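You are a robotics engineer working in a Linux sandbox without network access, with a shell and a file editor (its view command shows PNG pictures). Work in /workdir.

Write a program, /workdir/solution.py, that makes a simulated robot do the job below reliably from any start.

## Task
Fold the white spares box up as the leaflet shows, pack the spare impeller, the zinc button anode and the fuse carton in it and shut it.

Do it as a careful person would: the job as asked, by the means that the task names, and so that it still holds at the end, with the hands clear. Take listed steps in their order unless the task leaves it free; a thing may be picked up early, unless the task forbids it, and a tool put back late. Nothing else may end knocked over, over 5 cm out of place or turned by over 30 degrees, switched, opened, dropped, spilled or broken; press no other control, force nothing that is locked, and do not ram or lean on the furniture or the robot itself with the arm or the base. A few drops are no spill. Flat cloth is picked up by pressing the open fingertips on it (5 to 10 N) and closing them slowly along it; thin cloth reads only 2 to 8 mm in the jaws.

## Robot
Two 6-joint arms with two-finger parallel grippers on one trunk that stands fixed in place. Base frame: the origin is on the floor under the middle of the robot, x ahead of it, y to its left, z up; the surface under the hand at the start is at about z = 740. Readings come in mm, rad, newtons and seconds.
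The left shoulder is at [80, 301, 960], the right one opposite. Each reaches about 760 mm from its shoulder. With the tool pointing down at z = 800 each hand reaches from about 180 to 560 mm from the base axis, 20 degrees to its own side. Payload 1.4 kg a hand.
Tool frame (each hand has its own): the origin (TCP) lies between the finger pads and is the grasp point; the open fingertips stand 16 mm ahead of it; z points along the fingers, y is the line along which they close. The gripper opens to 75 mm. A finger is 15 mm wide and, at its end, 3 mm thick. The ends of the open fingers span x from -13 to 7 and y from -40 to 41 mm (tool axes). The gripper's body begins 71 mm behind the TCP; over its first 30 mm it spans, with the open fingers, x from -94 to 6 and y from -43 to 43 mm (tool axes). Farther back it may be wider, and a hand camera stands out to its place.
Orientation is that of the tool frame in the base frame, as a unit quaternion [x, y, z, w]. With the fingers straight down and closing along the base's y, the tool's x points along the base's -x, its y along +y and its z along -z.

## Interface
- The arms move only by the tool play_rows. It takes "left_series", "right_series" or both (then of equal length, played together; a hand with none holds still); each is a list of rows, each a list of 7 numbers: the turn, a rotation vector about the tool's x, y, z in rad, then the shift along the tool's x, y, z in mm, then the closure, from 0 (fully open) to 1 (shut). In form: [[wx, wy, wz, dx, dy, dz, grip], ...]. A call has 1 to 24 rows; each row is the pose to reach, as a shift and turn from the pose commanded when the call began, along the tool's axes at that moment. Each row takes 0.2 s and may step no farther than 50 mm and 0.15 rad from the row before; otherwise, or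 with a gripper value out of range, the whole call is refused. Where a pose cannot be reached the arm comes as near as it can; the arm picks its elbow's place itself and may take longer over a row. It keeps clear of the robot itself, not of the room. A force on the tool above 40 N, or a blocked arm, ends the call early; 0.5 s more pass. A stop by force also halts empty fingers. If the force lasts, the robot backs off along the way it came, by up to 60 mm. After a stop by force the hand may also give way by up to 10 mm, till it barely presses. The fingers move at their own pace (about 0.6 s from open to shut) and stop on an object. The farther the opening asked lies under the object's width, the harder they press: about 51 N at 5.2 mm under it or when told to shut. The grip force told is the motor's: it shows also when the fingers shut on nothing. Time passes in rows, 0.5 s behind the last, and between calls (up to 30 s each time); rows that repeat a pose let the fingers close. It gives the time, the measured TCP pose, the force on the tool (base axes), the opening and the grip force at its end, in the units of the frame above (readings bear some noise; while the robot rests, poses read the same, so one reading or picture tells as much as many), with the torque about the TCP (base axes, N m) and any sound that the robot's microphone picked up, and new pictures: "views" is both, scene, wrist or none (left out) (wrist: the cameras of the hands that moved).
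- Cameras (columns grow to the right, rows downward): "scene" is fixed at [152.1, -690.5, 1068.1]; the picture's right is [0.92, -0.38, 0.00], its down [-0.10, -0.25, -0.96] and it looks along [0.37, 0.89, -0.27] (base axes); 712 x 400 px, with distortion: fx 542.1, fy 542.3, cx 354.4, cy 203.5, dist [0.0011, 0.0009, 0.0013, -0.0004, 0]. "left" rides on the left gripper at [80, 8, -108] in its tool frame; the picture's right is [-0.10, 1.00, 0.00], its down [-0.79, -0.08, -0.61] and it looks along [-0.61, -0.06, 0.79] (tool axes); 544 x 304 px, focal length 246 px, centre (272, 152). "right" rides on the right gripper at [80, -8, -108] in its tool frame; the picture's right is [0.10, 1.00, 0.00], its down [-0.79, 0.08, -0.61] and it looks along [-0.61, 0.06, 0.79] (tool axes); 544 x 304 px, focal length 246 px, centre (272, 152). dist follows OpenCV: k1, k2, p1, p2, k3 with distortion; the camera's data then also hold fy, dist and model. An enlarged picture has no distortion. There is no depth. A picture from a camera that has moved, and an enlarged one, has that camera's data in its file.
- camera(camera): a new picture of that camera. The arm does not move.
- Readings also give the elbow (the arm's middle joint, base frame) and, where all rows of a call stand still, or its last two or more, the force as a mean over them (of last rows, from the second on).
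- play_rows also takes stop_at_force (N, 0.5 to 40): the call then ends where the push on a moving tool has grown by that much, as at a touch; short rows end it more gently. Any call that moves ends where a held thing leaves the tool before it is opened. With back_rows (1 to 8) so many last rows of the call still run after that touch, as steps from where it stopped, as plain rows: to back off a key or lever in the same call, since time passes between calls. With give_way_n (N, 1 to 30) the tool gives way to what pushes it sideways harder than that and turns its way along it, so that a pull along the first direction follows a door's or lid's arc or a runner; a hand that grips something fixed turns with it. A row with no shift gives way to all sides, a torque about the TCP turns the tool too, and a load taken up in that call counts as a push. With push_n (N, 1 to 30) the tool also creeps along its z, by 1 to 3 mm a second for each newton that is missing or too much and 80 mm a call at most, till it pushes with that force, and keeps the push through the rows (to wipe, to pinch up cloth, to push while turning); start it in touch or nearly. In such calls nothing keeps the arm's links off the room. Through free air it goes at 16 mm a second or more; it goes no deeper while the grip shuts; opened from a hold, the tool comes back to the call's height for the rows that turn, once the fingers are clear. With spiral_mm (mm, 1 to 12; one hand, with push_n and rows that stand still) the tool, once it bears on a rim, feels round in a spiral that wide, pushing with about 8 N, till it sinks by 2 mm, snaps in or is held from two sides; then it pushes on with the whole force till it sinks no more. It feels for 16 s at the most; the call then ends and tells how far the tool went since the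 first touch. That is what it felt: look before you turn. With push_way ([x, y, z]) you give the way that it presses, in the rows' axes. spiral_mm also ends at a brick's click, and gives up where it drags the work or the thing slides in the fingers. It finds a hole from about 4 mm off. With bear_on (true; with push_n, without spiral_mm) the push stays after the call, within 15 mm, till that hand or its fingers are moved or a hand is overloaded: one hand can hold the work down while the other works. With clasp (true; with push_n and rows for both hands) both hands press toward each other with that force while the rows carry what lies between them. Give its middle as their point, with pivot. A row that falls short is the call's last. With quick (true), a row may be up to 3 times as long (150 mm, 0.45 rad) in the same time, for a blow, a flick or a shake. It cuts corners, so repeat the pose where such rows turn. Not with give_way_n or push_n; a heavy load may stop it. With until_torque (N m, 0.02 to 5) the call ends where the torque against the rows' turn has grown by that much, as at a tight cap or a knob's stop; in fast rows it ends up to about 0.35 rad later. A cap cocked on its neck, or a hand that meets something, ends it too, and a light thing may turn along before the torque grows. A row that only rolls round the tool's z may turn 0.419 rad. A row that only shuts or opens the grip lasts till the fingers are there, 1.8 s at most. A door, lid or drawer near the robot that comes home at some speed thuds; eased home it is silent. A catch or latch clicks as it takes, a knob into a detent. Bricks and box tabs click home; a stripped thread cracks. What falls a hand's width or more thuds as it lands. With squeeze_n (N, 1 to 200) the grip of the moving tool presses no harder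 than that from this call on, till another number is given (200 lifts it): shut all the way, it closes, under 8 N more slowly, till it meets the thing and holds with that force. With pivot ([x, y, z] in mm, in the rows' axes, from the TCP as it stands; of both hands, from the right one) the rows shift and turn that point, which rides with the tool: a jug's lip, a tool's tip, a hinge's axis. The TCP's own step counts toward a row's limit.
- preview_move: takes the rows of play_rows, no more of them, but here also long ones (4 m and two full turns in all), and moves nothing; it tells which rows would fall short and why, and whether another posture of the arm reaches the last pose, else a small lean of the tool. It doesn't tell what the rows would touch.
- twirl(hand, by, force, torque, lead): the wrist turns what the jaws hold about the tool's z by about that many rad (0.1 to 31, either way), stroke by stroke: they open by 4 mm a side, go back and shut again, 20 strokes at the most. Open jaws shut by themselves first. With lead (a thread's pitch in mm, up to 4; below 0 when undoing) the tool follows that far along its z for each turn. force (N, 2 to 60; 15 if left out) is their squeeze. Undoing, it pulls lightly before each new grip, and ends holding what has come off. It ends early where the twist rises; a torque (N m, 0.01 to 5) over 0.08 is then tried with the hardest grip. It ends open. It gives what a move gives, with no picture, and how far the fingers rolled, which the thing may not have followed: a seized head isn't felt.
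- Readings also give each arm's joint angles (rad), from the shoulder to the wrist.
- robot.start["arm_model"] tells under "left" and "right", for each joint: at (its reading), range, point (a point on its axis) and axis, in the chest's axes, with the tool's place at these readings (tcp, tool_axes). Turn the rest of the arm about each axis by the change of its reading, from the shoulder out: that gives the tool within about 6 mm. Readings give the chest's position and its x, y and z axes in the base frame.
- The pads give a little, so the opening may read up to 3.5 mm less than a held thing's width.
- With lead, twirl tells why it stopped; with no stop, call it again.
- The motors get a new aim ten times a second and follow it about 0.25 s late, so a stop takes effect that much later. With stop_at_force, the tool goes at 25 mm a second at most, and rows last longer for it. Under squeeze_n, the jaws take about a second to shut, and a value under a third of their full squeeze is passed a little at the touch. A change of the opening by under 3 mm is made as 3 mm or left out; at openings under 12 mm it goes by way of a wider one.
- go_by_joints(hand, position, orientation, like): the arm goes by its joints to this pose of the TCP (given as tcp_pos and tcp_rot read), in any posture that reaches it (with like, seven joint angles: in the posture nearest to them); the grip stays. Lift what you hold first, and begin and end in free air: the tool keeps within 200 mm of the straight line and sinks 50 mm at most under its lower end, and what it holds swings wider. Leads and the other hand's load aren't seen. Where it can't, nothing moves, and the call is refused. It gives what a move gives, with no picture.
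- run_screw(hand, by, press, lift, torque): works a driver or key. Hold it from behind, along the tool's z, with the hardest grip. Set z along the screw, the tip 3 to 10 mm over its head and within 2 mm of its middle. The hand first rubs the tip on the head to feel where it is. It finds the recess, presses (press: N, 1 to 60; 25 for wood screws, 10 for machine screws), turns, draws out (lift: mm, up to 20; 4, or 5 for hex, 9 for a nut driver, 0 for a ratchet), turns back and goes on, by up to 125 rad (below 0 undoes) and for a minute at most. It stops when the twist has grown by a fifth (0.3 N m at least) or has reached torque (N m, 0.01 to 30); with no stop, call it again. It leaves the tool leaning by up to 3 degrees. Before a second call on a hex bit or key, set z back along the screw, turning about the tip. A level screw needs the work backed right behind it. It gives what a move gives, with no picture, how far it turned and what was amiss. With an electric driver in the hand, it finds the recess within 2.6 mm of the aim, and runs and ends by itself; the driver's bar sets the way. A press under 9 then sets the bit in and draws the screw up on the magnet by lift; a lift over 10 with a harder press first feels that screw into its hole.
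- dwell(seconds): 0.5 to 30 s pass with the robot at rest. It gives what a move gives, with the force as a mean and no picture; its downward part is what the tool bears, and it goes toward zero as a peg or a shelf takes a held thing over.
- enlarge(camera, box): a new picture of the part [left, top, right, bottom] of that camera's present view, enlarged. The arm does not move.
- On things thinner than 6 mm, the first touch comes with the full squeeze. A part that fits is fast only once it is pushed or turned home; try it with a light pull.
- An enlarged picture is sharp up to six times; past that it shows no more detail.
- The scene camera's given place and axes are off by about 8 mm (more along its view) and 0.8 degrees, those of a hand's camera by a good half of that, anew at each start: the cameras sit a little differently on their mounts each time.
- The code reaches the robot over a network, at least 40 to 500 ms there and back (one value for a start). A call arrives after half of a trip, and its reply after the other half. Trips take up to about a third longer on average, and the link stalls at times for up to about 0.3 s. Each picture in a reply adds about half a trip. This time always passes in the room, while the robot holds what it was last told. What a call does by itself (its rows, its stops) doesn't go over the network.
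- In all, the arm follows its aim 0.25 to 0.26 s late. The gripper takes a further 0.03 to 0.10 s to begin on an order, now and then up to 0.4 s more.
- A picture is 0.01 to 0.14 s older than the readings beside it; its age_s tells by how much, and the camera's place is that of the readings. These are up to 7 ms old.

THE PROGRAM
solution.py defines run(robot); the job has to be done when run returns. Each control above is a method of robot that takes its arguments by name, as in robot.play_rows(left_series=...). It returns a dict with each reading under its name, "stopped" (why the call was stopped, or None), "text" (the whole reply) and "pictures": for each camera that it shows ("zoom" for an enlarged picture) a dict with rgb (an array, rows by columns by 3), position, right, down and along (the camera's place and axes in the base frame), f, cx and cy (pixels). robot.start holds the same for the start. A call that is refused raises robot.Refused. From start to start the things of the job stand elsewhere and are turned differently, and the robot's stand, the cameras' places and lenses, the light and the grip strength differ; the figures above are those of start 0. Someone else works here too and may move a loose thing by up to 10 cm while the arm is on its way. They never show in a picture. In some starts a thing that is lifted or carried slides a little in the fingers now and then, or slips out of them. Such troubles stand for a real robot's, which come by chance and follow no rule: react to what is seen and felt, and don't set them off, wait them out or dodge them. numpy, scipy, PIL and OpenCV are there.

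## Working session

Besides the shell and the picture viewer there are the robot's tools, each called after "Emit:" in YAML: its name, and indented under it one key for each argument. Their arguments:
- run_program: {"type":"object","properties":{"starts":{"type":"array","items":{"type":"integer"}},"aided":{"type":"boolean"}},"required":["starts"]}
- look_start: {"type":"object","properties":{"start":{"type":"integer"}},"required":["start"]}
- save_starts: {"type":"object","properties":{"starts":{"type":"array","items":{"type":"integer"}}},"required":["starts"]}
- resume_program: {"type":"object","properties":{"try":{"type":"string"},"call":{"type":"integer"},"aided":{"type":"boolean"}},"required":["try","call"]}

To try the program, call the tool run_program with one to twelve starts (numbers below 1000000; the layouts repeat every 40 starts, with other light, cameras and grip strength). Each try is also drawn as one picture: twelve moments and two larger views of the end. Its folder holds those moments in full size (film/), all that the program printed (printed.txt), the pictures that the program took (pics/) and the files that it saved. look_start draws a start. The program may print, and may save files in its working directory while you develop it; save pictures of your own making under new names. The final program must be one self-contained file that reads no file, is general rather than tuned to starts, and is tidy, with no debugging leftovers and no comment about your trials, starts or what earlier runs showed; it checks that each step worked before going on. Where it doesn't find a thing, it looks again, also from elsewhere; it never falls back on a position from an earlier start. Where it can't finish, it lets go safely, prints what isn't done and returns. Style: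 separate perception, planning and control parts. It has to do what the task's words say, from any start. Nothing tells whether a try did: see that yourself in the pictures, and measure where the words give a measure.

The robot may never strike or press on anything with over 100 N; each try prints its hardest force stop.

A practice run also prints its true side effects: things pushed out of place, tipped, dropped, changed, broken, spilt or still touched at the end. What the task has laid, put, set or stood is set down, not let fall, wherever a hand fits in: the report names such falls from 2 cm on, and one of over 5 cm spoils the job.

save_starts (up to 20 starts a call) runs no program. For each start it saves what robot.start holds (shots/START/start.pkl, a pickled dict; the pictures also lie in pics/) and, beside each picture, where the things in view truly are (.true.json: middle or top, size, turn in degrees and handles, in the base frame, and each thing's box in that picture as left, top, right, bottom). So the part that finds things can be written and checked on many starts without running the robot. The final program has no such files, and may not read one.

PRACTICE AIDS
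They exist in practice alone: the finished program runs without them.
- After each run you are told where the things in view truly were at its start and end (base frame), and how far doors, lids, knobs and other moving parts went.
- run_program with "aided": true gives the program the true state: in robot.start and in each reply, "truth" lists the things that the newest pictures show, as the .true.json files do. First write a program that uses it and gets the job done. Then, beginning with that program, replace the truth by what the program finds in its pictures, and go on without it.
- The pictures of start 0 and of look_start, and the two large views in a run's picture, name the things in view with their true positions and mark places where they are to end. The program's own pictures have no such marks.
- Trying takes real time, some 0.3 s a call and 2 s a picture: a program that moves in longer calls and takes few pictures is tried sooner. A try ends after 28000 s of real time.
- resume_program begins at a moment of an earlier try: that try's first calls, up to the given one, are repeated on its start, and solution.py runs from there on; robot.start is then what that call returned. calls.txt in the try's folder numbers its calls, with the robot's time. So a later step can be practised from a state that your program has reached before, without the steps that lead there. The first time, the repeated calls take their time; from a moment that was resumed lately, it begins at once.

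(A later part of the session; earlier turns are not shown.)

Emit:
run_program:
  starts: [434,424,409,416,407,429,417,421,422,433,439,400]
  aided: true

```text
start 434: the program ran to its end; ended at 1475 s after 531 calls; force stops 0; side effects: none; picture: runs/103_start434/film.png
truly, at the start (base frame, mm): white spares box middle [480.0, 103.0, 741.0], turned 157.0 degrees; spare impeller middle [503.0, 462.0, 751.0], turned -174.0 degrees; white spares box inside top [480.0, 101.0, 743.0], turned 157.0 degrees; zinc button anode middle [541.0, 367.0, 750.0], turned -130.0 degrees; fuse carton middle [597.0, -127.0, 750.0], turned 11.0 degrees; white spares box right lid wing middle [298.0, -43.0, 741.0], turned to 0.0 degrees (shut 90.0, open 0.0); white spares box right back ear middle [327.0, 55.0, 741.0], turned to 0.0 degrees (shut 90.0, open 0.0); white spares box lid middle [403.0, -83.0, 741.0], turned to 0.0 degrees (shut 90.0, open 0.0); white spares box lid flap middle [367.0, -169.0, 741.0], turned to 0.0 degrees (shut 90.0, open 0.0); white spares box back wall middle [441.0, 7.0, 741.0], turned to -0.0 degrees (shut 90.0, open 0.0); white spares box right side middle [367.0, 150.0, 741.0], turned to 0.0 degrees (shut 90.0, open 0.0); white spares box right front ear middle [407.0, 245.0, 741.0], turned to -0.0 degrees (shut 90.0, open 0.0); white spares box left lid wing middle [505.0, -129.0, 741.0], turned to 0.0 degrees (shut 90.0, open 0.0); white spares box left back ear middle [554.0, -39.0, 741.0], turned to 0.0 degrees (shut 90.0, open 0.0); white spares box front wall middle [520.0, 198.0, 741.0], turned to -0.0 degrees (shut 90.0, open 0.0); white spares box wall top middle [532.0, 226.0, 741.0], turned to -0.0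 degrees (shut 90.0, open 0.0)
truly, at the end (base frame, mm): white spares box wall top middle [392.0, 174.0, 795.0], turned to 89.0 degrees (shut 90.0, open 0.0)
truly, parts that move: white spares box right lid wing turns from 90 (shut) to 0 (open) degrees: 0 at the start, 0 to 148.9 on the way, 88.8 at the end; white spares box right back ear turns from 90 (shut) to 0 (open) degrees: 0 at the start, -27.9 to 145.3 on the way, 89.4 at the end; white spares box lid turns from 90 (shut) to 0 (open) degrees: 0 at the start, -0.3 to 91.4 on the way, 91.4 at the end; white spares box lid flap turns from 90 (shut) to 0 (open) degrees: 0 at the start, -17.5 to 122.7 on the way, 88.2 at the end; white spares box back wall turns from 90 (shut) to 0 (open) degrees: -0 at the start, -1.2 to 90.4 on the way, 87.5 at the end; white spares box right side turns from 90 (shut) to 0 (open) degrees: 0 at the start, 0 to 146.8 on the way, 89.3 at the end; white spares box right front ear turns from 90 (shut) to 0 (open) degrees: -0 at the start, -29 to 145.9 on the way, 89.6 at the end; white spares box left lid wing turns from 90 (shut) to 0 (open) degrees: 0 at the start, 0 to 150.6 on the way, 89.5 at the end
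ALL DONE 530

start 424: the program ran to its end; ended at 1689 s after 550 calls; force stops 0; side effects: none; picture: runs/103_start424/film.png
truly, at the start (base frame, mm): white spares box middle [506.0, 249.0, 741.0], turned 159.0 degrees; spare impeller middle [529.0, 576.0, 751.0], turned 9.0 degrees; white spares box inside top [506.0, 248.0, 743.0], turned 159.0 degrees; zinc button anode middle [667.0, 449.0, 750.0], turned 61.0 degrees; fuse carton middle [597.0, -87.0, 750.0], turned -154.0 degrees; white spares box right lid wing middle [327.0, 99.0, 741.0], turned to 0.0 degrees (shut 90.0, open 0.0); white spares box right back ear middle [354.0, 198.0, 741.0], turned to 0.0 degrees (shut 90.0, open 0.0); white spares box right side middle [392.0, 294.0, 741.0], turned to 0.0 degrees (shut 90.0, open 0.0); white spares box lid flap middle [399.0, -25.0, 741.0], turned to 0.0 degrees (shut 90.0, open 0.0); white spares box lid middle [433.0, 62.0, 741.0], turned to 0.0 degrees (shut 90.0, open 0.0); white spares box right front ear middle [429.0, 389.0, 741.0], turned to -0.0 degrees (shut 90.0, open 0.0); white spares box back wall middle [469.0, 153.0, 741.0], turned to -0.0 degrees (shut 90.0, open 0.0); white spares box left lid wing middle [536.0, 18.0, 741.0], turned to 0.0 degrees (shut 90.0, open 0.0); white spares box front wall middle [544.0, 345.0, 741.0], turned to -0.0 degrees (shut 90.0, open 0.0); white spares box wall top middle [555.0, 373.0, 741.0], turned to -0.0 degrees (shut 90.0, open 0.0); white spares box inner wall middle [565.0, 401.0, 741.0], turned to -0.0 degrees (shut 90.0, open 0.0)
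truly, at the end (base frame, mm): white spares box middle [414.0, 107.0, 741.0], turned -174.0 degrees; white spares box wall top middle [405.0, 181.0, 795.0], turned to 88.0 degrees (shut 90.0, open 0.0)
truly, parts that move: white spares box right lid wing turns from 90 (shut) to 0 (open) degrees: 0 at the start, 0 to 149.3 on the way, 89 at the end; white spares box right back ear turns from 90 (shut) to 0 (open) degrees: 0 at the start, -26.6 to 145.5 on the way, 89.4 at the end; white spares box right side turns from 90 (shut) to 0 (open) degrees: 0 at the start, 0 to 145.8 on the way, 89.3 at the end; white spares box lid flap turns from 90 (shut) to 0 (open) degrees: 0 at the start, -16.7 to 121 on the way, 88 at the end; white spares box lid turns from 90 (shut) to 0 (open) degrees: 0 at the start, -0.3 to 91.7 on the way, 91.7 at the end; white spares box right front ear turns from 90 (shut) to 0 (open) degrees: -0 at the start, -27.5 to 145.3 on the way, 89.6 at the end; white spares box back wall turns from 90 (shut) to 0 (open) degrees: -0 at the start, -0.8 to 90.5 on the way, 87.5 at the end; white spares box left lid wing turns from 90 (shut) to 0 (open) degrees: 0 at the start, -0.2 to 150.5 on the way, 89.8 at the end
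ALL DONE 548

start 409: the program ran to its end; ended at 1592 s after 556 calls; force stops 1, the hardest at 40 N; side effects: none; picture: runs/103_start409/film.png
truly, at the start (base frame, mm): white spares box middle [391.0, 144.0, 741.0], turned 19.0 degrees; spare impeller middle [457.0, 510.0, 751.0], turned 47.0 degrees; white spares box inside top [390.0, 146.0, 743.0], turned 19.0 degrees; zinc button anode middle [359.0, 543.0, 750.0], turned -155.0 degrees; fuse carton middle [440.0, -245.0, 750.0], turned 153.0 degrees; white spares box left front ear middle [309.0, 7.0, 741.0], turned to -0.0 degrees (shut 90.0, open 0.0); white spares box left side middle [275.0, 103.0, 741.0], turned to 0.0 degrees (shut 90.0, open 0.0); white spares box front wall middle [425.0, 47.0, 741.0], turned to -0.0 degrees (shut 90.0, open 0.0); white spares box wall top middle [435.0, 18.0, 741.0], turned to -0.0 degrees (shut 90.0, open 0.0); white spares box inner wall middle [445.0, -9.0, 741.0], turned to -0.0 degrees (shut 90.0, open 0.0); white spares box left back ear middle [241.0, 200.0, 741.0], turned to 0.0 degrees (shut 90.0, open 0.0); white spares box lid flap middle [293.0, 422.0, 741.0], turned to 0.0 degrees (shut 90.0, open 0.0); white spares box back wall middle [357.0, 241.0, 741.0], turned to -0.0 degrees (shut 90.0, open 0.0); white spares box right front ear middle [541.0, 88.0, 741.0], turned to -0.0 degrees (shut 90.0, open 0.0); white spares box left lid wing middle [217.0, 300.0, 741.0], turned to 0.0 degrees (shut 90.0, open 0.0); white spares box right side middle [507.0, 185.0, 741.0], turned to 0.0 degrees (shut 90.0, open 0.0)
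truly, at the end (base frame, mm): white spares box middle [401.0, -127.0, 741.0], turned -6.0 degrees; white spares box wall top middle [394.0, -200.0, 795.0], turned to 88.5 degrees (shut 90.0, open 0.0); white spares box front wall middle [393.0, -203.0, 768.0], turned to 89.5 degrees (shut 90.0, open 0.0); white spares box lid flap middle [395.0, -191.0, 774.0], turned to 87.9 degrees (shut 90.0, open 0.0); white spares box inner wall middle [394.0, -196.0, 769.0], turned to 90.8 degrees (shut 90.0, open 0.0)
truly, parts that move: white spares box left front ear turns from 90 (shut) to 0 (open) degrees: -0 at the start, -29.9 to 145.6 on the way, 89.6 at the end; white spares box left side turns from 90 (shut) to 0 (open) degrees: 0 at the start, 0 to 147 on the way, 89.4 at the end; white spares box front wall turns from 90 (shut) to 0 (open) degrees: -0 at the start, -0.1 to 90.5 on the way, 89.5 at the end; white spares box wall top turns from 90 (shut) to 0 (open) degrees: -0 at the start, -0 to 98.1 on the way, 88.5 at the end; white spares box inner wall turns from 90 (shut) to 0 (open) degrees: -0 at the start, -0 to 108.1 on the way, 90.8 at the end; white spares box left back ear turns from 90 (shut) to 0 (open) degrees: 0 at the start, -28.5 to 146.3 on the way, 89.4 at the end; white spares box lid flap turns from 90 (shut) to 0 (open) degrees: 0 at the start, -14.1 to 123.3 on the way, 87.9 at the end; white spares box back wall turns from 90 (shut) to 0 (open) degrees: -0 at the start, -1.1 to 90.5 on the way, 87.5 at the end
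ALL DONE 554

start 416: the program ran to its end; ended at 1670 s after 567 calls; force stops 0; side effects: none; picture: runs/103_start416/film.png
truly, at the start (base frame, mm): white spares box middle [413.0, 152.0, 741.0], turned -32.0 degrees; spare impeller middle [325.0, 523.0, 751.0], turned -25.0 degrees; white spares box inside top [414.0, 153.0, 743.0], turned -32.0 degrees; zinc button anode middle [309.0, 388.0, 750.0], turned -6.0 degrees; fuse carton middle [310.0, -167.0, 750.0], turned -163.0 degrees; white spares box inner wall middle [325.0, 14.0, 741.0], turned to -0.0 degrees (shut 90.0, open 0.0); white spares box wall top middle [341.0, 39.0, 741.0], turned to -0.0 degrees (shut 90.0, open 0.0); white spares box left lid wing middle [428.0, 384.0, 741.0], turned to 0.0 degrees (shut 90.0, open 0.0); white spares box front wall middle [357.0, 64.0, 741.0], turned to -0.0 degrees (shut 90.0, open 0.0); white spares box left back ear middle [364.0, 304.0, 741.0], turned to 0.0 degrees (shut 90.0, open 0.0); white spares box left front ear middle [254.0, 131.0, 741.0], turned to -0.0 degrees (shut 90.0, open 0.0); white spares box left side middle [309.0, 218.0, 741.0], turned to 0.0 degrees (shut 90.0, open 0.0); white spares box right front ear middle [461.0, -1.0, 741.0], turned to -0.0 degrees (shut 90.0, open 0.0); white spares box lid middle [521.0, 321.0, 741.0], turned to 0.0 degrees (shut 90.0, open 0.0); white spares box back wall middle [468.0, 239.0, 741.0], turned to -0.0 degrees (shut 90.0, open 0.0); white spares box lid flap middle [571.0, 400.0, 741.0], turned to 0.0 degrees (shut 90.0, open 0.0)
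truly, at the end (base frame, mm): white spares box wall top middle [393.0, -196.0, 795.0], turned to 88.0 degrees (shut 90.0, open 0.0); white spares box front wall middle [392.0, -199.0, 768.0], turned to 89.5 degrees (shut 90.0, open 0.0); white spares box lid flap middle [394.0, -188.0, 776.0], turned to 88.4 degrees (shut 90.0, open 0.0); white spares box inner wall middle [393.0, -192.0, 769.0], turned to 91.2 degrees (shut 90.0, open 0.0)
truly, parts that move: white spares box inner wall turns from 90 (shut) to 0 (open) degrees: -0 at the start, -0.1 to 110 on the way, 91.2 at the end; white spares box wall top turns from 90 (shut) to 0 (open) degrees: -0 at the start, -0 to 98.1 on the way, 88 at the end; white spares box left lid wing turns from 90 (shut) to 0 (open) degrees: 0 at the start, 0 to 150.5 on the way, 89.2 at the end; white spares box front wall turns from 90 (shut) to 0 (open) degrees: -0 at the start, -0.1 to 90.5 on the way, 89.5 at the end; white spares box left back ear turns from 90 (shut) to 0 (open) degrees: 0 at the start, -27.9 to 146.3 on the way, 89.4 at the end; white spares box left front ear turns from 90 (shut) to 0 (open) degrees: -0 at the start, -28.6 to 146.1 on the way, 89.6 at the end; white spares box left side turns from 90 (shut) to 0 (open) degrees: 0 at the start, 0 to 146.7 on the way, 89.4 at the end; white spares box right front ear turns from 90 (shut) to 0 (open) degrees: -0 at the start, -21.1 to 145.9 on the way, 89.6 at the end
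ALL DONE 565

start 407: the program ran to its end; ended at 1543 s after 534 calls; force stops 0; side effects: none; picture: runs/103_start407/film.png
truly, at the start (base frame, mm): white spares box middle [331.0, 147.0, 741.0], turned 172.0 degrees; spare impeller middle [236.0, 454.0, 751.0], turned -159.0 degrees; white spares box inside top [330.0, 145.0, 743.0], turned 172.0 degrees; zinc button anode middle [420.0, 381.0, 750.0], turned -71.0 degrees; fuse carton middle [283.0, -278.0, 750.0], turned -17.0 degrees; white spares box lid middle [303.0, -53.0, 741.0], turned to 0.0 degrees (shut 90.0, open 0.0); white spares box back wall middle [316.0, 44.0, 741.0], turned to -0.0 degrees (shut 90.0, open 0.0); white spares box inner wall middle [353.0, 308.0, 741.0], turned to -0.0 degrees (shut 90.0, open 0.0); white spares box right lid wing middle [191.0, -40.0, 741.0], turned to 0.0 degrees (shut 90.0, open 0.0); white spares box wall top middle [349.0, 279.0, 741.0], turned to -0.0 degrees (shut 90.0, open 0.0); white spares box right back ear middle [195.0, 62.0, 741.0], turned to 0.0 degrees (shut 90.0, open 0.0); white spares box front wall middle [345.0, 249.0, 741.0], turned to -0.0 degrees (shut 90.0, open 0.0); white spares box right front ear middle [223.0, 265.0, 741.0], turned to -0.0 degrees (shut 90.0, open 0.0); white spares box lid flap middle [290.0, -145.0, 741.0], turned to 0.0 degrees (shut 90.0, open 0.0); white spares box left lid wing middle [414.0, -71.0, 741.0], turned to 0.0 degrees (shut 90.0, open 0.0); white spares box left back ear middle [438.0, 28.0, 741.0], turned to 0.0 degrees (shut 90.0, open 0.0)
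truly, at the end (base frame, mm): white spares box middle [381.0, 123.0, 741.0], turned -180.0 degrees; white spares box right front ear middle [313.0, 196.0, 768.0], turned to 89.6 degrees (shut 90.0, open 0.0); white spares box wall top middle [381.0, 196.0, 795.0], turned to 88.0 degrees (shut 90.0, open 0.0); white spares box front wall middle [381.0, 200.0, 768.0], turned to 89.5 degrees (shut 90.0, open 0.0); white spares box lid flap middle [381.0, 188.0, 773.0], turned to 87.6 degrees (shut 90.0, open 0.0)
truly, parts that move: white spares box lid turns from 90 (shut) to 0 (open) degrees: 0 at the start, -0.2 to 92 on the way, 92 at the end; white spares box back wall turns from 90 (shut) to 0 (open) degrees: -0 at the start, -0.4 to 90.5 on the way, 87.6 at the end; white spares box inner wall turns from 90 (shut) to 0 (open) degrees: -0 at the start, -0 to 109.9 on the way, 91.2 at the end; white spares box right lid wing turns from 90 (shut) to 0 (open) degrees: 0 at the start, 0 to 149.3 on the way, 89 at the end; white spares box wall top turns from 90 (shut) to 0 (open) degrees: -0 at the start, -0 to 97.4 on the way, 88 at the end; white spares box right back ear turns from 90 (shut) to 0 (open) degrees: 0 at the start, -28.9 to 146.3 on the way, 89.4 at the end; white spares box front wall turns from 90 (shut) to 0 (open) degrees: -0 at the start, -0.1 to 90.5 on the way, 89.5 at the end; white spares box right front ear turns from 90 (shut) to 0 (open) degrees: -0 at the start, -30.1 to 144.9 on the way, 89.6 at the end
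ALL DONE 533

start 429: the program ran to its end; ended at 1882 s after 661 calls; force stops 0; side effects: none; picture: runs/103_start429/film.png
truly, at the start (base frame, mm): white spares box middle [294.0, -216.0, 741.0], turned -55.0 degrees; spare impeller middle [310.0, 36.0, 751.0], turned -51.0 degrees; white spares box inside top [295.0, -215.0, 743.0], turned -55.0 degrees; zinc button anode middle [572.0, -14.0, 750.0], turned -95.0 degrees; white spares box left back ear middle [307.0, -56.0, 741.0], turned to 0.0 degrees (shut 90.0, open 0.0); white spares box right front ear middle [281.0, -376.0, 741.0], turned to -0.0 degrees (shut 90.0, open 0.0); white spares box left lid wing middle [396.0, -6.0, 741.0], turned to 0.0 degrees (shut 90.0, open 0.0); white spares box left side middle [223.0, -115.0, 741.0], turned to 0.0 degrees (shut 90.0, open 0.0); white spares box right side middle [365.0, -317.0, 741.0], turned to 0.0 degrees (shut 90.0, open 0.0); white spares box front wall middle [210.0, -275.0, 741.0], turned to -0.0 degrees (shut 90.0, open 0.0); white spares box wall top middle [185.0, -293.0, 741.0], turned to -0.0 degrees (shut 90.0, open 0.0); white spares box inner wall middle [161.0, -310.0, 741.0], turned to -0.0 degrees (shut 90.0, open 0.0); white spares box back wall middle [378.0, -156.0, 741.0], turned to -0.0 degrees (shut 90.0, open 0.0); white spares box lid middle [458.0, -100.0, 741.0], turned to 0.0 degrees (shut 90.0, open 0.0); white spares box right back ear middle [449.0, -257.0, 741.0], turned to 0.0 degrees (shut 90.0, open 0.0); white spares box lid flap middle [535.0, -46.0, 741.0], turned to 0.0 degrees (shut 90.0, open 0.0)
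truly, at the end (base frame, mm): white spares box wall top middle [368.0, -219.0, 795.0], turned to 88.0 degrees (shut 90.0, open 0.0); white spares box front wall middle [367.0, -223.0, 768.0], turned to 89.5 degrees (shut 90.0, open 0.0); white spares box lid flap middle [369.0, -211.0, 775.0], turned to 88.1 degrees (shut 90.0, open 0.0); white spares box inner wall middle [369.0, -216.0, 769.0], turned to 91.3 degrees (shut 90.0, open 0.0)
truly, parts that move: white spares box left back ear turns from 90 (shut) to 0 (open) degrees: 0 at the start, -28.6 to 145.6 on the way, 89.4 at the end; white spares box right front ear turns from 90 (shut) to 0 (open) degrees: -0 at the start, -25.3 to 145.3 on the way, 89.6 at the end; white spares box left lid wing turns from 90 (shut) to 0 (open) degrees: 0 at the start, 0 to 149.3 on the way, 89 at the end; white spares box left side turns from 90 (shut) to 0 (open) degrees: 0 at the start, 0 to 147 on the way, 89.3 at the end; white spares box right side turns from 90 (shut) to 0 (open) degrees: 0 at the start, 0 to 144.9 on the way, 89.3 at the end; white spares box front wall turns from 90 (shut) to 0 (open) degrees: -0 at the start, -0.1 to 90.4 on the way, 89.5 at the end; white spares box wall top turns from 90 (shut) to 0 (open) degrees: -0 at the start, -0 to 97.7 on the way, 88 at the end; white spares box inner wall turns from 90 (shut) to 0 (open) degrees: -0 at the start, -0.1 to 111 on the way, 91.3 at the end
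ALL DONE 659

start 417: the program ran to its end; ended at 1651 s after 523 calls; force stops 0; side effects: none; picture: runs/103_start417/film.png
truly, at the start (base frame, mm): white spares box middle [470.0, -36.0, 741.0], turned 10.0 degrees; spare impeller middle [540.0, 396.0, 751.0], turned 43.0 degrees; white spares box inside top [469.0, -34.0, 743.0], turned 10.0 degrees; zinc button anode middle [323.0, 343.0, 750.0], turned 35.0 degrees; fuse carton middle [426.0, -374.0, 750.0], turned 99.0 degrees; white spares box left side middle [348.0, -57.0, 741.0], turned to 0.0 degrees (shut 90.0, open 0.0); white spares box left front ear middle [366.0, -158.0, 741.0], turned to -0.0 degrees (shut 90.0, open 0.0); white spares box left lid wing middle [323.0, 146.0, 741.0], turned to 0.0 degrees (shut 90.0, open 0.0); white spares box left back ear middle [331.0, 44.0, 741.0], turned to 0.0 degrees (shut 90.0, open 0.0); white spares box front wall middle [488.0, -138.0, 741.0], turned to -0.0 degrees (shut 90.0, open 0.0); white spares box lid middle [435.0, 162.0, 741.0], turned to 0.0 degrees (shut 90.0, open 0.0); white spares box wall top middle [493.0, -167.0, 741.0], turned to -0.0 degrees (shut 90.0, open 0.0); white spares box lid flap middle [418.0, 254.0, 741.0], turned to 0.0 degrees (shut 90.0, open 0.0); white spares box back wall middle [452.0, 66.0, 741.0], turned to -0.0 degrees (shut 90.0, open 0.0); white spares box inner wall middle [498.0, -196.0, 741.0], turned to -0.0 degrees (shut 90.0, open 0.0); white spares box right side middle [591.0, -15.0, 741.0], turned to 0.0 degrees (shut 90.0, open 0.0)
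truly, at the end (base frame, mm): white spares box wall top middle [394.0, -199.0, 795.0], turned to 89.2 degrees (shut 90.0, open 0.0); white spares box front wall middle [394.0, -203.0, 768.0], turned to 89.5 degrees (shut 90.0, open 0.0); white spares box inner wall middle [395.0, -196.0, 769.0], turned to 90.0 degrees (shut 90.0, open 0.0); white spares box lid flap middle [395.0, -191.0, 773.0], turned to 87.7 degrees (shut 90.0, open 0.0)
truly, parts that move: white spares box left side turns from 90 (shut) to 0 (open) degrees: 0 at the start, 0 to 150.8 on the way, 89.7 at the end; white spares box left front ear turns from 90 (shut) to 0 (open) degrees: -0 at the start, -44.7 to 145.4 on the way, 89.6 at the end; white spares box left lid wing turns from 90 (shut) to 0 (open) degrees: 0 at the start, 0 to 149 on the way, 88.8 at the end; white spares box left back ear turns from 90 (shut) to 0 (open) degrees: 0 at the start, -44.3 to 146 on the way, 89.5 at the end; white spares box front wall turns from 90 (shut) to 0 (open) degrees: -0 at the start, -0.1 to 90.5 on the way, 89.5 at the end; white spares box lid turns from 90 (shut) to 0 (open) degrees: 0 at the start, -1.9 to 92 on the way, 92 at the end; white spares box wall top turns from 90 (shut) to 0 (open) degrees: -0 at the start, -0 to 98.3 on the way, 89.2 at the end; white spares box lid flap turns from 90 (shut) to 0 (open) degrees: 0 at the start, -20.3 to 123.3 on the way, 87.7 at the end
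ALL DONE 521

start 421: the program ran to its end; ended at 1986 s after 653 calls; force stops 0; side effects: none; picture: runs/103_start421/film.png
truly, at the start (base frame, mm): white spares box middle [504.0, 66.0, 741.0], turned 32.0 degrees; spare impeller middle [639.0, 418.0, 751.0], turned -24.0 degrees; white spares box inside top [503.0, 68.0, 743.0], turned 32.0 degrees; zinc button anode middle [415.0, 491.0, 750.0], turned -110.0 degrees; fuse carton middle [616.0, -345.0, 750.0], turned 159.0 degrees; white spares box left lid wing middle [300.0, 179.0, 741.0], turned to 0.0 degrees (shut 90.0, open 0.0); white spares box lid flap middle [347.0, 315.0, 741.0], turned to 0.0 degrees (shut 90.0, open 0.0); white spares box left back ear middle [345.0, 87.0, 741.0], turned to 0.0 degrees (shut 90.0, open 0.0); white spares box left side middle [400.0, 0.0, 741.0], turned to 0.0 degrees (shut 90.0, open 0.0); white spares box lid middle [396.0, 236.0, 741.0], turned to -0.0 degrees (shut 90.0, open 0.0); white spares box left front ear middle [455.0, -86.0, 741.0], turned to -0.0 degrees (shut 90.0, open 0.0); white spares box back wall middle [449.0, 154.0, 741.0], turned to -0.0 degrees (shut 90.0, open 0.0); white spares box right lid wing middle [490.0, 299.0, 741.0], turned to 0.0 degrees (shut 90.0, open 0.0); white spares box right back ear middle [553.0, 219.0, 741.0], turned to 0.0 degrees (shut 90.0, open 0.0); white spares box front wall middle [559.0, -21.0, 741.0], turned to -0.0 degrees (shut 90.0, open 0.0); white spares box wall top middle [575.0, -46.0, 741.0], turned to -0.0 degrees (shut 90.0, open 0.0)
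truly, at the end (base frame, mm): 
truly, parts that move: white spares box left lid wing turns from 90 (shut) to 0 (open) degrees: 0 at the start, 0 to 150.4 on the way, 89.3 at the end; white spares box lid flap turns from 90 (shut) to 0 (open) degrees: 0 at the start, -17.4 to 122.7 on the way, 86.8 at the end; white spares box left back ear turns from 90 (shut) to 0 (open) degrees: 0 at the start, -27.9 to 144.2 on the way, 89.5 at the end; white spares box left side turns from 90 (shut) to 0 (open) degrees: 0 at the start, -2.4 to 146.8 on the way, 89.5 at the end; white spares box lid turns from 90 (shut) to 0 (open) degrees: -0 at the start, -2.5 to 93 on the way, 93 at the end; white spares box left front ear turns from 90 (shut) to 0 (open) degrees: -0 at the start, -29.1 to 146.4 on the way, 89.6 at the end; white spares box back wall turns from 90 (shut) to 0 (open) degrees: -0 at the start, -0.6 to 90.5 on the way, 87.6 at the end; white spares box right lid wing turns from 90 (shut) to 0 (open) degrees: 0 at the start, -0.4 to 149.4 on the way, 89.1 at the end
ALL DONE 652

start 422: the program ran to its end; ended at 1663 s after 569 calls; force stops 0; side effects: none; picture: runs/103_start422/film.png
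truly, at the start (base frame, mm): white spares box middle [470.0, -96.0, 741.0], turned -12.0 degrees; spare impeller middle [378.0, 263.0, 751.0], turned -176.0 degrees; white spares box inside top [470.0, -94.0, 743.0], turned -12.0 degrees; zinc button anode middle [573.0, 279.0, 750.0], turned -85.0 degrees; fuse carton middle [457.0, -420.0, 750.0], turned 143.0 degrees; white spares box left lid wing middle [404.0, 128.0, 741.0], turned to 0.0 degrees (shut 90.0, open 0.0); white spares box left back ear middle [372.0, 31.0, 741.0], turned to 0.0 degrees (shut 90.0, open 0.0); white spares box left front ear middle [328.0, -170.0, 741.0], turned to -0.0 degrees (shut 90.0, open 0.0); white spares box left side middle [350.0, -69.0, 741.0], turned to 0.0 degrees (shut 90.0, open 0.0); white spares box lid middle [513.0, 101.0, 741.0], turned to 0.0 degrees (shut 90.0, open 0.0); white spares box back wall middle [492.0, 5.0, 741.0], turned to -0.0 degrees (shut 90.0, open 0.0); white spares box lid flap middle [533.0, 192.0, 741.0], turned to 0.0 degrees (shut 90.0, open 0.0); white spares box front wall middle [448.0, -197.0, 741.0], turned to -0.0 degrees (shut 90.0, open 0.0); white spares box wall top middle [441.0, -226.0, 741.0], turned to -0.0 degrees (shut 90.0, open 0.0); white spares box inner wall middle [435.0, -255.0, 741.0], turned to -0.0 degrees (shut 90.0, open 0.0); white spares box right lid wing middle [623.0, 80.0, 741.0], turned to 0.0 degrees (shut 90.0, open 0.0)
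truly, at the end (base frame, mm): white spares box middle [393.0, -108.0, 741.0], turned -13.0 degrees; white spares box wall top middle [376.0, -180.0, 795.0], turned to 88.1 degrees (shut 90.0, open 0.0); white spares box front wall middle [375.0, -183.0, 768.0], turned to 89.5 degrees (shut 90.0, open 0.0); white spares box lid flap middle [378.0, -172.0, 776.0], turned to 88.5 degrees (shut 90.0, open 0.0); white spares box inner wall middle [377.0, -176.0, 769.0], turned to 91.2 degrees (shut 90.0, open 0.0)
truly, parts that move: white spares box left lid wing turns from 90 (shut) to 0 (open) degrees: 0 at the start, 0 to 149.7 on the way, 89 at the end; white spares box left back ear turns from 90 (shut) to 0 (open) degrees: 0 at the start, -27.9 to 145.5 on the way, 89.4 at the end; white spares box left front ear turns from 90 (shut) to 0 (open) degrees: -0 at the start, -3.4 to 146.2 on the way, 89.6 at the end; white spares box left side turns from 90 (shut) to 0 (open) degrees: 0 at the start, 0 to 146.8 on the way, 89.3 at the end; white spares box lid turns from 90 (shut) to 0 (open) degrees: 0 at the start, -0.3 to 91 on the way, 91 at the end; white spares box back wall turns from 90 (shut) to 0 (open) degrees: -0 at the start, -0.7 to 90.5 on the way, 87.5 at the end; white spares box lid flap turns from 90 (shut) to 0 (open) degrees: 0 at the start, -13.9 to 121.4 on the way, 88.5 at the end; white spares box front wall turns from 90 (shut) to 0 (open) degrees: -0 at the start, -0.1 to 90.5 on the way, 89.5 at the end
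A try failed, as the card does not stay folded
ALL DONE 568

start 433: the program ran to its end; ended at 1447 s after 522 calls; force stops 0; side effects: none; picture: runs/103_start433/film.png
truly, at the start (base frame, mm): white spares box middle [422.0, 195.0, 741.0], turned 176.0 degrees; spare impeller middle [339.0, 499.0, 751.0], turned -95.0 degrees; white spares box inside top [422.0, 193.0, 743.0], turned 176.0 degrees; zinc button anode middle [663.0, 465.0, 750.0], turned 50.0 degrees; fuse carton middle [398.0, -371.0, 750.0], turned 124.0 degrees; white spares box right lid wing middle [296.0, -2.0, 741.0], turned to 0.0 degrees (shut 90.0, open 0.0); white spares box right front ear middle [306.0, 305.0, 741.0], turned to -0.0 degrees (shut 90.0, open 0.0); white spares box right back ear middle [292.0, 101.0, 741.0], turned to 0.0 degrees (shut 90.0, open 0.0); white spares box wall top middle [431.0, 328.0, 741.0], turned to -0.0 degrees (shut 90.0, open 0.0); white spares box front wall middle [429.0, 298.0, 741.0], turned to -0.0 degrees (shut 90.0, open 0.0); white spares box inner wall middle [433.0, 357.0, 741.0], turned to -0.0 degrees (shut 90.0, open 0.0); white spares box right side middle [299.0, 203.0, 741.0], turned to 0.0 degrees (shut 90.0, open 0.0); white spares box lid middle [409.0, -6.0, 741.0], turned to 0.0 degrees (shut 90.0, open 0.0); white spares box back wall middle [415.0, 92.0, 741.0], turned to -0.0 degrees (shut 90.0, open 0.0); white spares box lid flap middle [402.0, -99.0, 741.0], turned to 0.0 degrees (shut 90.0, open 0.0); white spares box left front ear middle [552.0, 289.0, 741.0], turned to -0.0 degrees (shut 90.0, open 0.0)
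truly, at the end (base frame, mm): white spares box middle [404.0, 123.0, 741.0], turned -173.0 degrees; white spares box wall top middle [395.0, 196.0, 795.0], turned to 89.0 degrees (shut 90.0, open 0.0); white spares box front wall middle [395.0, 200.0, 768.0], turned to 89.5 degrees (shut 90.0, open 0.0)
truly, parts that move: white spares box right lid wing turns from 90 (shut) to 0 (open) degrees: 0 at the start, 0 to 150 on the way, 89.3 at the end; white spares box right front ear turns from 90 (shut) to 0 (open) degrees: -0 at the start, -28.3 to 145.1 on the way, 89.6 at the end; white spares box right back ear turns from 90 (shut) to 0 (open) degrees: 0 at the start, -27.9 to 146.4 on the way, 89.4 at the end; white spares box wall top turns from 90 (shut) to 0 (open) degrees: -0 at the start, -0 to 98.3 on the way, 89 at the end; white spares box front wall turns from 90 (shut) to 0 (open) degrees: -0 at the start, -0.1 to 90.5 on the way, 89.5 at the end; white spares box inner wall turns from 90 (shut) to 0 (open) degrees: -0 at the start, -0 to 108 on the way, 90.2 at the end; white spares box right side turns from 90 (shut) to 0 (open) degrees: 0 at the start, 0 to 146.6 on the way, 89.3 at the end; white spares box lid turns from 90 (shut) to 0 (open) degrees: 0 at the start, -0.3 to 90.8 on the way, 90.8 at the end
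ALL DONE 520

start 439: the program ran to its end; ended at 1668 s after 579 calls; force stops 0; side effects: none; picture: runs/103_start439/film.png
truly, at the start (base frame, mm): white spares box middle [453.0, 8.0, 741.0], turned 154.0 degrees; spare impeller middle [296.0, 331.0, 751.0], turned 16.0 degrees; white spares box inside top [452.0, 7.0, 743.0], turned 154.0 degrees; zinc button anode middle [295.0, 214.0, 750.0], turned -43.0 degrees; fuse carton middle [413.0, -381.0, 750.0], turned -17.0 degrees; white spares box right lid wing middle [263.0, -128.0, 741.0], turned to 0.0 degrees (shut 90.0, open 0.0); white spares box right front ear middle [386.0, 154.0, 741.0], turned to -0.0 degrees (shut 90.0, open 0.0); white spares box right back ear middle [297.0, -31.0, 741.0], turned to 0.0 degrees (shut 90.0, open 0.0); white spares box lid middle [365.0, -173.0, 741.0], turned to 0.0 degrees (shut 90.0, open 0.0); white spares box back wall middle [408.0, -85.0, 741.0], turned to -0.0 degrees (shut 90.0, open 0.0); white spares box lid flap middle [325.0, -258.0, 741.0], turned to 0.0 degrees (shut 90.0, open 0.0); white spares box right side middle [342.0, 61.0, 741.0], turned to 0.0 degrees (shut 90.0, open 0.0); white spares box inner wall middle [523.0, 155.0, 741.0], turned to -0.0 degrees (shut 90.0, open 0.0); white spares box wall top middle [510.0, 128.0, 741.0], turned to -0.0 degrees (shut 90.0, open 0.0); white spares box front wall middle [497.0, 101.0, 741.0], turned to -0.0 degrees (shut 90.0, open 0.0); white spares box left lid wing middle [465.0, -225.0, 741.0], turned to 0.0 degrees (shut 90.0, open 0.0)
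truly, at the end (base frame, mm): white spares box middle [390.0, 101.0, 741.0], turned -168.0 degrees; white spares box wall top middle [376.0, 173.0, 795.0], turned to 87.2 degrees (shut 90.0, open 0.0); white spares box front wall middle [375.0, 176.0, 768.0], turned to 89.5 degrees (shut 90.0, open 0.0); white spares box inner wall middle [376.0, 169.0, 769.0], turned to 92.0 degrees (shut 90.0, open 0.0); white spares box lid flap middle [377.0, 165.0, 774.0], turned to 87.9 degrees (shut 90.0, open 0.0)
truly, parts that move: white spares box right lid wing turns from 90 (shut) to 0 (open) degrees: 0 at the start, 0 to 149.4 on the way, 89 at the end; white spares box right front ear turns from 90 (shut) to 0 (open) degrees: -0 at the start, -28.7 to 145.5 on the way, 89.6 at the end; white spares box right back ear turns from 90 (shut) to 0 (open) degrees: 0 at the start, -27.9 to 144.5 on the way, 89.4 at the end; white spares box lid turns from 90 (shut) to 0 (open) degrees: 0 at the start, -1.1 to 91.7 on the way, 91.7 at the end; white spares box back wall turns from 90 (shut) to 0 (open) degrees: -0 at the start, -0.5 to 90.5 on the way, 87.5 at the end; white spares box lid flap turns from 90 (shut) to 0 (open) degrees: 0 at the start, -17.9 to 123.8 on the way, 87.9 at the end; white spares box right side turns from 90 (shut) to 0 (open) degrees: 0 at the start, 0 to 146.7 on the way, 89.3 at the end; white spares box inner wall turns from 90 (shut) to 0 (open) degrees: -0 at the start, -0 to 110.7 on the way, 92 at the end
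ALL DONE 578

start 400: the program ran to its end; ended at 1649 s after 558 calls; force stops 0; side effects: none; picture: runs/103_start400/film.png
truly, at the start (base frame, mm): white spares box middle [339.0, 159.0, 741.0], turned -164.0 degrees; spare impeller middle [280.0, 553.0, 751.0], turned 15.0 degrees; white spares box inside top [339.0, 157.0, 743.0], turned -164.0 degrees; zinc button anode middle [557.0, 515.0, 750.0], turned -74.0 degrees; fuse carton middle [620.0, -159.0, 750.0], turned 25.0 degrees; white spares box right back ear middle [249.0, 26.0, 741.0], turned to 0.0 degrees (shut 90.0, open 0.0); white spares box inner wall middle [294.0, 315.0, 741.0], turned to -0.0 degrees (shut 90.0, open 0.0); white spares box wall top middle [302.0, 287.0, 741.0], turned to -0.0 degrees (shut 90.0, open 0.0); white spares box front wall middle [310.0, 258.0, 741.0], turned to -0.0 degrees (shut 90.0, open 0.0); white spares box back wall middle [367.0, 60.0, 741.0], turned to -0.0 degrees (shut 90.0, open 0.0); white spares box right lid wing middle [287.0, -69.0, 741.0], turned to 0.0 degrees (shut 90.0, open 0.0); white spares box right side middle [220.0, 125.0, 741.0], turned to 0.0 degrees (shut 90.0, open 0.0); white spares box left front ear middle [429.0, 291.0, 741.0], turned to -0.0 degrees (shut 90.0, open 0.0); white spares box lid middle [394.0, -35.0, 741.0], turned to 0.0 degrees (shut 90.0, open 0.0); white spares box right front ear middle [192.0, 223.0, 741.0], turned to -0.0 degrees (shut 90.0, open 0.0); white spares box left side middle [457.0, 193.0, 741.0], turned to 0.0 degrees (shut 90.0, open 0.0)
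truly, at the end (base frame, mm): white spares box wall top middle [341.0, 234.0, 795.0], turned to 87.3 degrees (shut 90.0, open 0.0); white spares box front wall middle [340.0, 237.0, 768.0], turned to 89.5 degrees (shut 90.0, open 0.0); white spares box lid flap middle [343.0, 225.0, 775.0], turned to 88.1 degrees (shut 90.0, open 0.0); white spares box inner wall middle [342.0, 230.0, 769.0], turned to 92.0 degrees (shut 90.0, open 0.0)
truly, parts that move: white spares box right back ear turns from 90 (shut) to 0 (open) degrees: 0 at the start, -27.8 to 145.8 on the way, 89.4 at the end; white spares box inner wall turns from 90 (shut) to 0 (open) degrees: -0 at the start, -0 to 111 on the way, 92 at the end; white spares box wall top turns from 90 (shut) to 0 (open) degrees: -0 at the start, -0 to 97.6 on the way, 87.3 at the end; white spares box front wall turns from 90 (shut) to 0 (open) degrees: -0 at the start, -10 to 90.4 on the way, 89.5 at the end; white spares box back wall turns from 90 (shut) to 0 (open) degrees: -0 at the start, -0.9 to 90.5 on the way, 87.5 at the end; white spares box right lid wing turns from 90 (shut) to 0 (open) degrees: 0 at the start, 0 to 149.9 on the way, 89.1 at the end; white spares box right side turns from 90 (shut) to 0 (open) degrees: 0 at the start, 0 to 146.2 on the way, 89.4 at the end; white spares box left front ear turns from 90 (shut) to 0 (open) degrees: -0 at the start, -24.8 to 145.9 on the way, 89.6 at the end
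ALL DONE 557
```

```bash
cd /workdir; for d in runs/103_*; do awk -v d=$d '/^STAGE/{st=$2} /PRINT A try|TEXT/{print d,"stage",st,substr($0,1,190)}' $d/log.txt; done | grep -v "click" | head -30; cat dev/placed.py | head -30
```

```text
runs/103_start400 stage 11    TEXT 316 stopped in row 4 (left hand): the held thing left the tool; the commanded pose is now the measured one
runs/103_start400 stage 11    TEXT 318 stopped in row 8 (left hand): the held thing left the tool; the commanded pose is now the measured one
runs/103_start407 stage 11    TEXT 323 stopped in row 12 (left hand): the held thing left the tool; the commanded pose is now the measured one
runs/103_start409 stage 3    TEXT 165 stopped in row 14 (left hand): the force on the tool passed its limit at 40 N 
runs/103_start409 stage 11    TEXT 329 stopped in row 4 (right hand): the held thing left the tool; the commanded pose is now the measured one
runs/103_start409 stage 11    TEXT 331 stopped in row 3 (right hand): the held thing left the tool; the commanded pose is now the measured one
runs/103_start409 stage 11    TEXT 334 stopped in row 2 (right hand): the held thing left the tool; the commanded pose is now the measured one
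runs/103_start416 stage 11    TEXT 339 stopped in row 3 (right hand): the held thing left the tool; the commanded pose is now the measured one
runs/103_start417 stage 11    TEXT 294 stopped in row 12 (right hand): the held thing left the tool; the commanded pose is now the measured one
runs/103_start417 stage 11    TEXT 297 stopped in row 2 (right hand): the held thing left the tool; the commanded pose is now the measured one
runs/103_start421 stage 11    TEXT 419 stopped in row 12 (right hand): the held thing left the tool; the commanded pose is now the measured one
runs/103_start421 stage 11    TEXT 422 stopped in row 3 (right hand): the held thing left the tool; the commanded pose is now the measured one
runs/103_start422 stage 10   PRINT A try failed, as the card does not stay folded
runs/103_start424 stage 11    TEXT 331 stopped in row 2 (left hand): the held thing left the tool; the commanded pose is now the measured one
runs/103_start429 stage 11    TEXT 403 stopped in row 3 (right hand): the held thing left the tool; the commanded pose is now the measured one
runs/103_start433 stage 11    TEXT 293 stopped in row 10 (left hand): the held thing left the tool; the commanded pose is now the measured one
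runs/103_start433 stage 11    TEXT 297 stopped in row 2 (left hand): the held thing left the tool; the commanded pose is now the measured one
runs/103_start434 stage 11    TEXT 302 stopped in row 10 (left hand): the held thing left the tool; the commanded pose is now the measured one
runs/103_start434 stage 11    TEXT 305 stopped in row 12 (left hand): the held thing left the tool; the commanded pose is now the measured one
runs/103_start439 stage 11    TEXT 345 stopped in row 3 (left hand): the held thing left the tool; the commanded pose is now the measured one
import sys; sys.path.insert(0,'/workdir/dev')
from lib import *
for d in sorted(glob.glob('/workdir/runs/10*_start*')):
    run=os.path.basename(d); k=18 if os.path.exists(d+'/stage18.pkl.gz') else 17
    if not os.path.exists(d+f'/stage{k}.pkl.gz'): continue
    j,calls,t=stage(run,k); B=t.B; far=np.sign(B[0,0]); s=run
    for n in SPARES:
        if n in t.items:
            p=carry(inverse(B),np.array(t.items[n][0],float)); s+=f" {n[:3]} {far*p[0]-SPARES[n].slot[0]:5.1f} {-p[1]-SPARES[n].slot[1]:5.1f}"
    print(s)
```

```bash
cd /workdir && grep -n "STAGE\|grasp" runs/103_start421/log.txt | cut -c1-130; for d in runs/103_*; do echo $d $(tail -1 $d/log.txt | sed 's/.*TRUE//'); done
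```

```text
1:STAGE 0 look over the table call 0 clock 0 20:36:46
9:STAGE 1 lay the flat box within reach call 57 clock 126 20:38:58
13:  grasp anode 68 ('left', '(416,495,-151.4)', 0, '->', '(421,561,-144.2)', 47.2)
30:STAGE 2 raise the sides call 173 clock 402 20:42:42
37:STAGE 3 raise the sides call 200 clock 493 20:43:52
41:STAGE 4 raise the sides call 216 clock 560 20:44:42
59:STAGE 5 raise the sides call 292 clock 763 20:46:49
63:STAGE 6 fold the front ears in call 303 clock 814 20:47:34
70:STAGE 7 fold the front ears in call 330 clock 911 20:48:46
74:STAGE 8 fold the back ears in call 343 clock 970 20:49:30
81:STAGE 9 fold the back ears in call 367 clock 1048 20:50:30
85:STAGE 10 raise the front wall call 379 clock 1100 20:51:19
92:STAGE 11 lock the inner wall call 411 clock 1211 20:53:01
103:STAGE 12 raise the back wall and the lid call 439 clock 1300 20:54:05
110:STAGE 13 fold the wings call 466 clock 1388 20:55:30
115:STAGE 14 fold the wings call 484 clock 1464 20:56:35
120:STAGE 15 fold the flap call 502 clock 1534 20:57:44
125:STAGE 16 pack the impeller call 521 clock 1608 20:58:43
130:  grasp impeller 538 ('left', '(641,420,-168.2)', 30, '->', '(407,-101,88.6)', 48.2)
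134:STAGE 17 pack the anode call 549 clock 1686 20:59:33
138:  grasp anode 561 ('left', '(418,559,-144.0)', 41, '->', '(485,-101,89.0)', 47.0)
142:STAGE 18 pack the carton call 573 clock 1742 21:00:01
146:  grasp carton 586 ('right', '(620,-341,159.8)', 20, '->', '(444,-50,179.0)', 44.8)
150:STAGE 19 shut the box call 597 clock 1796 21:00:28
runs/103_start400 f=90 top=87 in=92 b=28 lid=92 flap=88 s+=89 fE+=90 bE+=89 w+=89 s-=89 fE-=90 bE-=87 w-=89
runs/103_start407 f=90 top=88 in=91 b=88 lid=92 flap=88 s+=89 fE+=90 bE+=89 w+=89 s-=89 fE-=90 bE-=86 w-=90
runs/103_start409 f=90 top=88 in=91 b=88 lid=92 flap=88 s+=89 fE+=90 bE+=89 w+=89 s-=89 fE-=90 bE-=89 w-=89
runs/103_start416 f=90 top=88 in=91 b=88 lid=91 flap=88 s+=89 fE+=90 bE+=89 w+=89 s-=89 fE-=90 bE-=89 w-=89
runs/103_start417 f=90 top=89 in=90 b=88 lid=92 flap=88 s+=89 fE+=90 bE+=89 w+=90 s-=90 fE-=90 bE-=90 w-=89
runs/103_start421 f=90 top=88 in=91 b=88 lid=93 flap=87 s+=89 fE+=90 bE+=90 w+=89 s-=90 fE-=90 bE-=90 w-=89
runs/103_start422 f=90 top=88 in=91 b=88 lid=91 flap=88 s+=89 fE+=90 bE+=89 w+=89 s-=89 fE-=90 bE-=89 w-=89
runs/103_start424 f=90 top=88 in=91 b=88 lid=92 flap=88 s+=89 fE+=90 bE+=89 w+=89 s-=89 fE-=90 bE-=89 w-=90
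runs/103_start429 f=90 top=88 in=91 b=88 lid=92 flap=88 s+=89 fE+=90 bE+=89 w+=90 s-=89 fE-=90 bE-=89 w-=89
runs/103_start433 f=90 top=89 in=90 b=88 lid=91 flap=89 s+=89 fE+=90 bE+=89 w+=90 s-=89 fE-=90 bE-=89 w-=89
runs/103_start434 f=90 top=89 in=90 b=88 lid=91 flap=88 s+=89 fE+=90 bE+=89 w+=89 s-=89 fE-=90 bE-=89 w-=90
runs/103_start439 f=90 top=87 in=92 b=88 lid=92 flap=88 s+=89 fE+=90 bE+=89 w+=89 s-=89 fE-=90 bE-=89 w-=90
```

```bash
cd /workdir && sed -n '41,58p;150,175p' runs/103_start421/log.txt | cut -c1-190; echo; awk '/^STAGE 3 /,/^STAGE 4 /' runs/103_start409/log.txt | cut -c1-190; echo; awk '/^STAGE 10 /,/^STAGE 11 /' runs/103_start422/log.txt | cut -c1-190; sed -i "s#runs/10\*_start\*#runs/'+sys.argv[1]+'_start*#" dev/placed.py; python3 dev/placed.py 103
```

```text
STAGE 4 raise the sides call 216 clock 560 20:44:42
  script hold_floor 217-224 w0.0
   hold reads [-1.4  1.4 25.5] -> [-1.4  1.4 25.5] push [  0.   0. -22.]
  look 227 r1 (425,-17,3.5) mis 0.96 d0.9 s+=79 [2s] err(-3.0,0.5,-0.2) s+:79/82 s-:84/81
  script drag 228-235 w0.0
  script drag 235-246 w0.0
  script drag 246-247 w0.0
  look 250 r1 (425,-17,2.4) mis 0.87 d0.8  [1s] err(-1.9,-0.4,-0.0) 
  script drag 250-256 w0.0
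  script drag 256-267 w0.0
  script drag 267-268 w0.0
  look 271 r1 (425,-17,1.8) mis 1.00 d0.8  [1s] err(-0.6,-1.2,-0.1) 
  script hold_floor 271-278 w0.0
   hold reads [-0.5  0.2 21.9] -> [-0.5  0.2 21.9] push [  0.   0. -22.]
  look 281 r1 (423,-15,1.8) mis 1.02 d0.9 s+=79 [2s] err(-1.8,1.1,-0.1) s+:79/82
  script press_side 281-290 w0.6
  look 292 r1 (427,-17,1.5) mis 0.80 d0.9 s+=88 [2s] err(1.8,-0.6,-0.3) s+:88/87
  saved 4 292
STAGE 19 shut the box call 597 clock 1796 21:00:28
  look 602 l2 (447,-80,-1.2) mis 0.84 d0.7 b=29 lid=1 flap=72 [4s] err(0.1,0.2,0.1) b:29/30 lid:1/-0 flap:72/73
  script stop_in_front 602-609 w0.0
  script crease_lid 609-622 w0.0
  script straddle_lid 622-629 w75.0
  script leave_stop 629-630 w0.0
  script tuck_flap 630-643 w0.0
  script onto_lid 643-644 w0.0
  look 652 l1 (447,-85,-1.4) mis 0.96 d0.9 lid=95 [3s] err(1.4,-2.5,-0.4) lid:95/93 bE-:86/90
  saved 19 652
  PRINT ALL DONE 652
ALL DONE f=90 top=90 in=90 b=86 lid=95 flap=88 s+=90 fE+=90 bE+=87 w+=89 s-=90 fE-=90 bE-=86 w-=91 TRUE f=90 top=88 in=91 b=88 lid=93 flap=87 s+=89 fE+=90 bE+=90 w+=89 s-=90 fE-=90 bE-=90 w-

STAGE 3 raise the sides call 152 clock 346 20:41:03
   TEXT 165 stopped in row 14 (left hand): the force on the tool passed its limit at 40 N 
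  script raise_side 152-167 w25.5
  look 170 r1 (395,4,10.2) mis 0.82 d0.8 s-=82 fE-=-3 [2s] err(-2.0,3.0,0.4) s-:82/81 fE-:-3/-4
  saved 3 170
STAGE 4 raise the sides call 170 clock 411 20:42:08

STAGE 10 raise the front wall call 281 clock 800 20:48:20
  script hold_floor 282-289 w0.0
   hold reads [-2.1  0.8 22.4] -> [-2.1  0.8 22.4] push [  0.   0. -22.]
  look 291 r1 (408,-17,6.4) mis 1.18 d0.8 f=0 [2s] err(-1.8,0.2,0.0) f:0/0
  script raise_front 291-304 w40.0
  look 306 r1 (409,-17,6.3) mis 1.17 d0.8 f=1 [3s] err(-0.8,0.1,0.1) f:1/1 s-:92/88 bE-:83/87
  PRINT A try failed, as the card does not stay folded
  look 312 l1 (409,-20,6.4) mis 0.74 d0.8 f=1 [2s] err(-1.2,-2.8,0.2) f:1/1
  script hold_floor 312-319 w0.0
   hold reads [-1.1  1.  23. ] -> [-1.1  1.  23. ] push [  0.   0. -22.]
  look 322 r1 (407,-17,6.2) mis 1.06 d0.8 f=1 [3s] err(-2.2,1.0,0.1) f:1/1 s-:91/88
  script raise_front 322-333 w40.0
  look 335 r1 (409,-17,6.5) mis 1.34 d0.8 f=40 [3s] err(-1.5,0.4,0.3) f:40/39
  saved 10 335
STAGE 11 lock the inner wall call 335 clock 959 20:50:02
103_start400 imp  -4.4  -3.2 ano  -2.8  -9.5 car  -1.3  -3.4
103_start407 imp  -4.3  -0.8 ano  -0.3  -1.6 car   4.2  -1.3
103_start409 imp  -2.5  -2.2 ano  -2.4  -6.0 car  -1.1   0.1
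103_start416 imp  -3.0  -1.9 ano   0.4  -2.9 car  -0.3   2.3
103_start417 imp  -0.5  -1.5 ano  -2.0  -1.7 car  -6.0   6.2
103_start421 imp  -2.5   2.8 ano  -3.7  -4.3 car  -2.0   0.8
103_start422 imp   0.2 -10.3 ano   1.3   2.7 car  -0.2  -4.3
103_start424 imp  -5.0   6.2 ano  -3.6  -2.9 car  -0.9  -1.0
103_start429 imp  -5.1   0.7 ano  -6.1  -2.5 car  -2.8   5.1
103_start433 imp  -3.4  -1.0 ano  -0.8  -8.8 car  -0.6   0.7
103_start434 imp  -4.8  -0.3 ano  -1.0   3.0 car  -2.7  -2.9
103_start439 imp  -4.8  -0.7 ano  -1.6  -3.5 car  -0.4  -1.6
```

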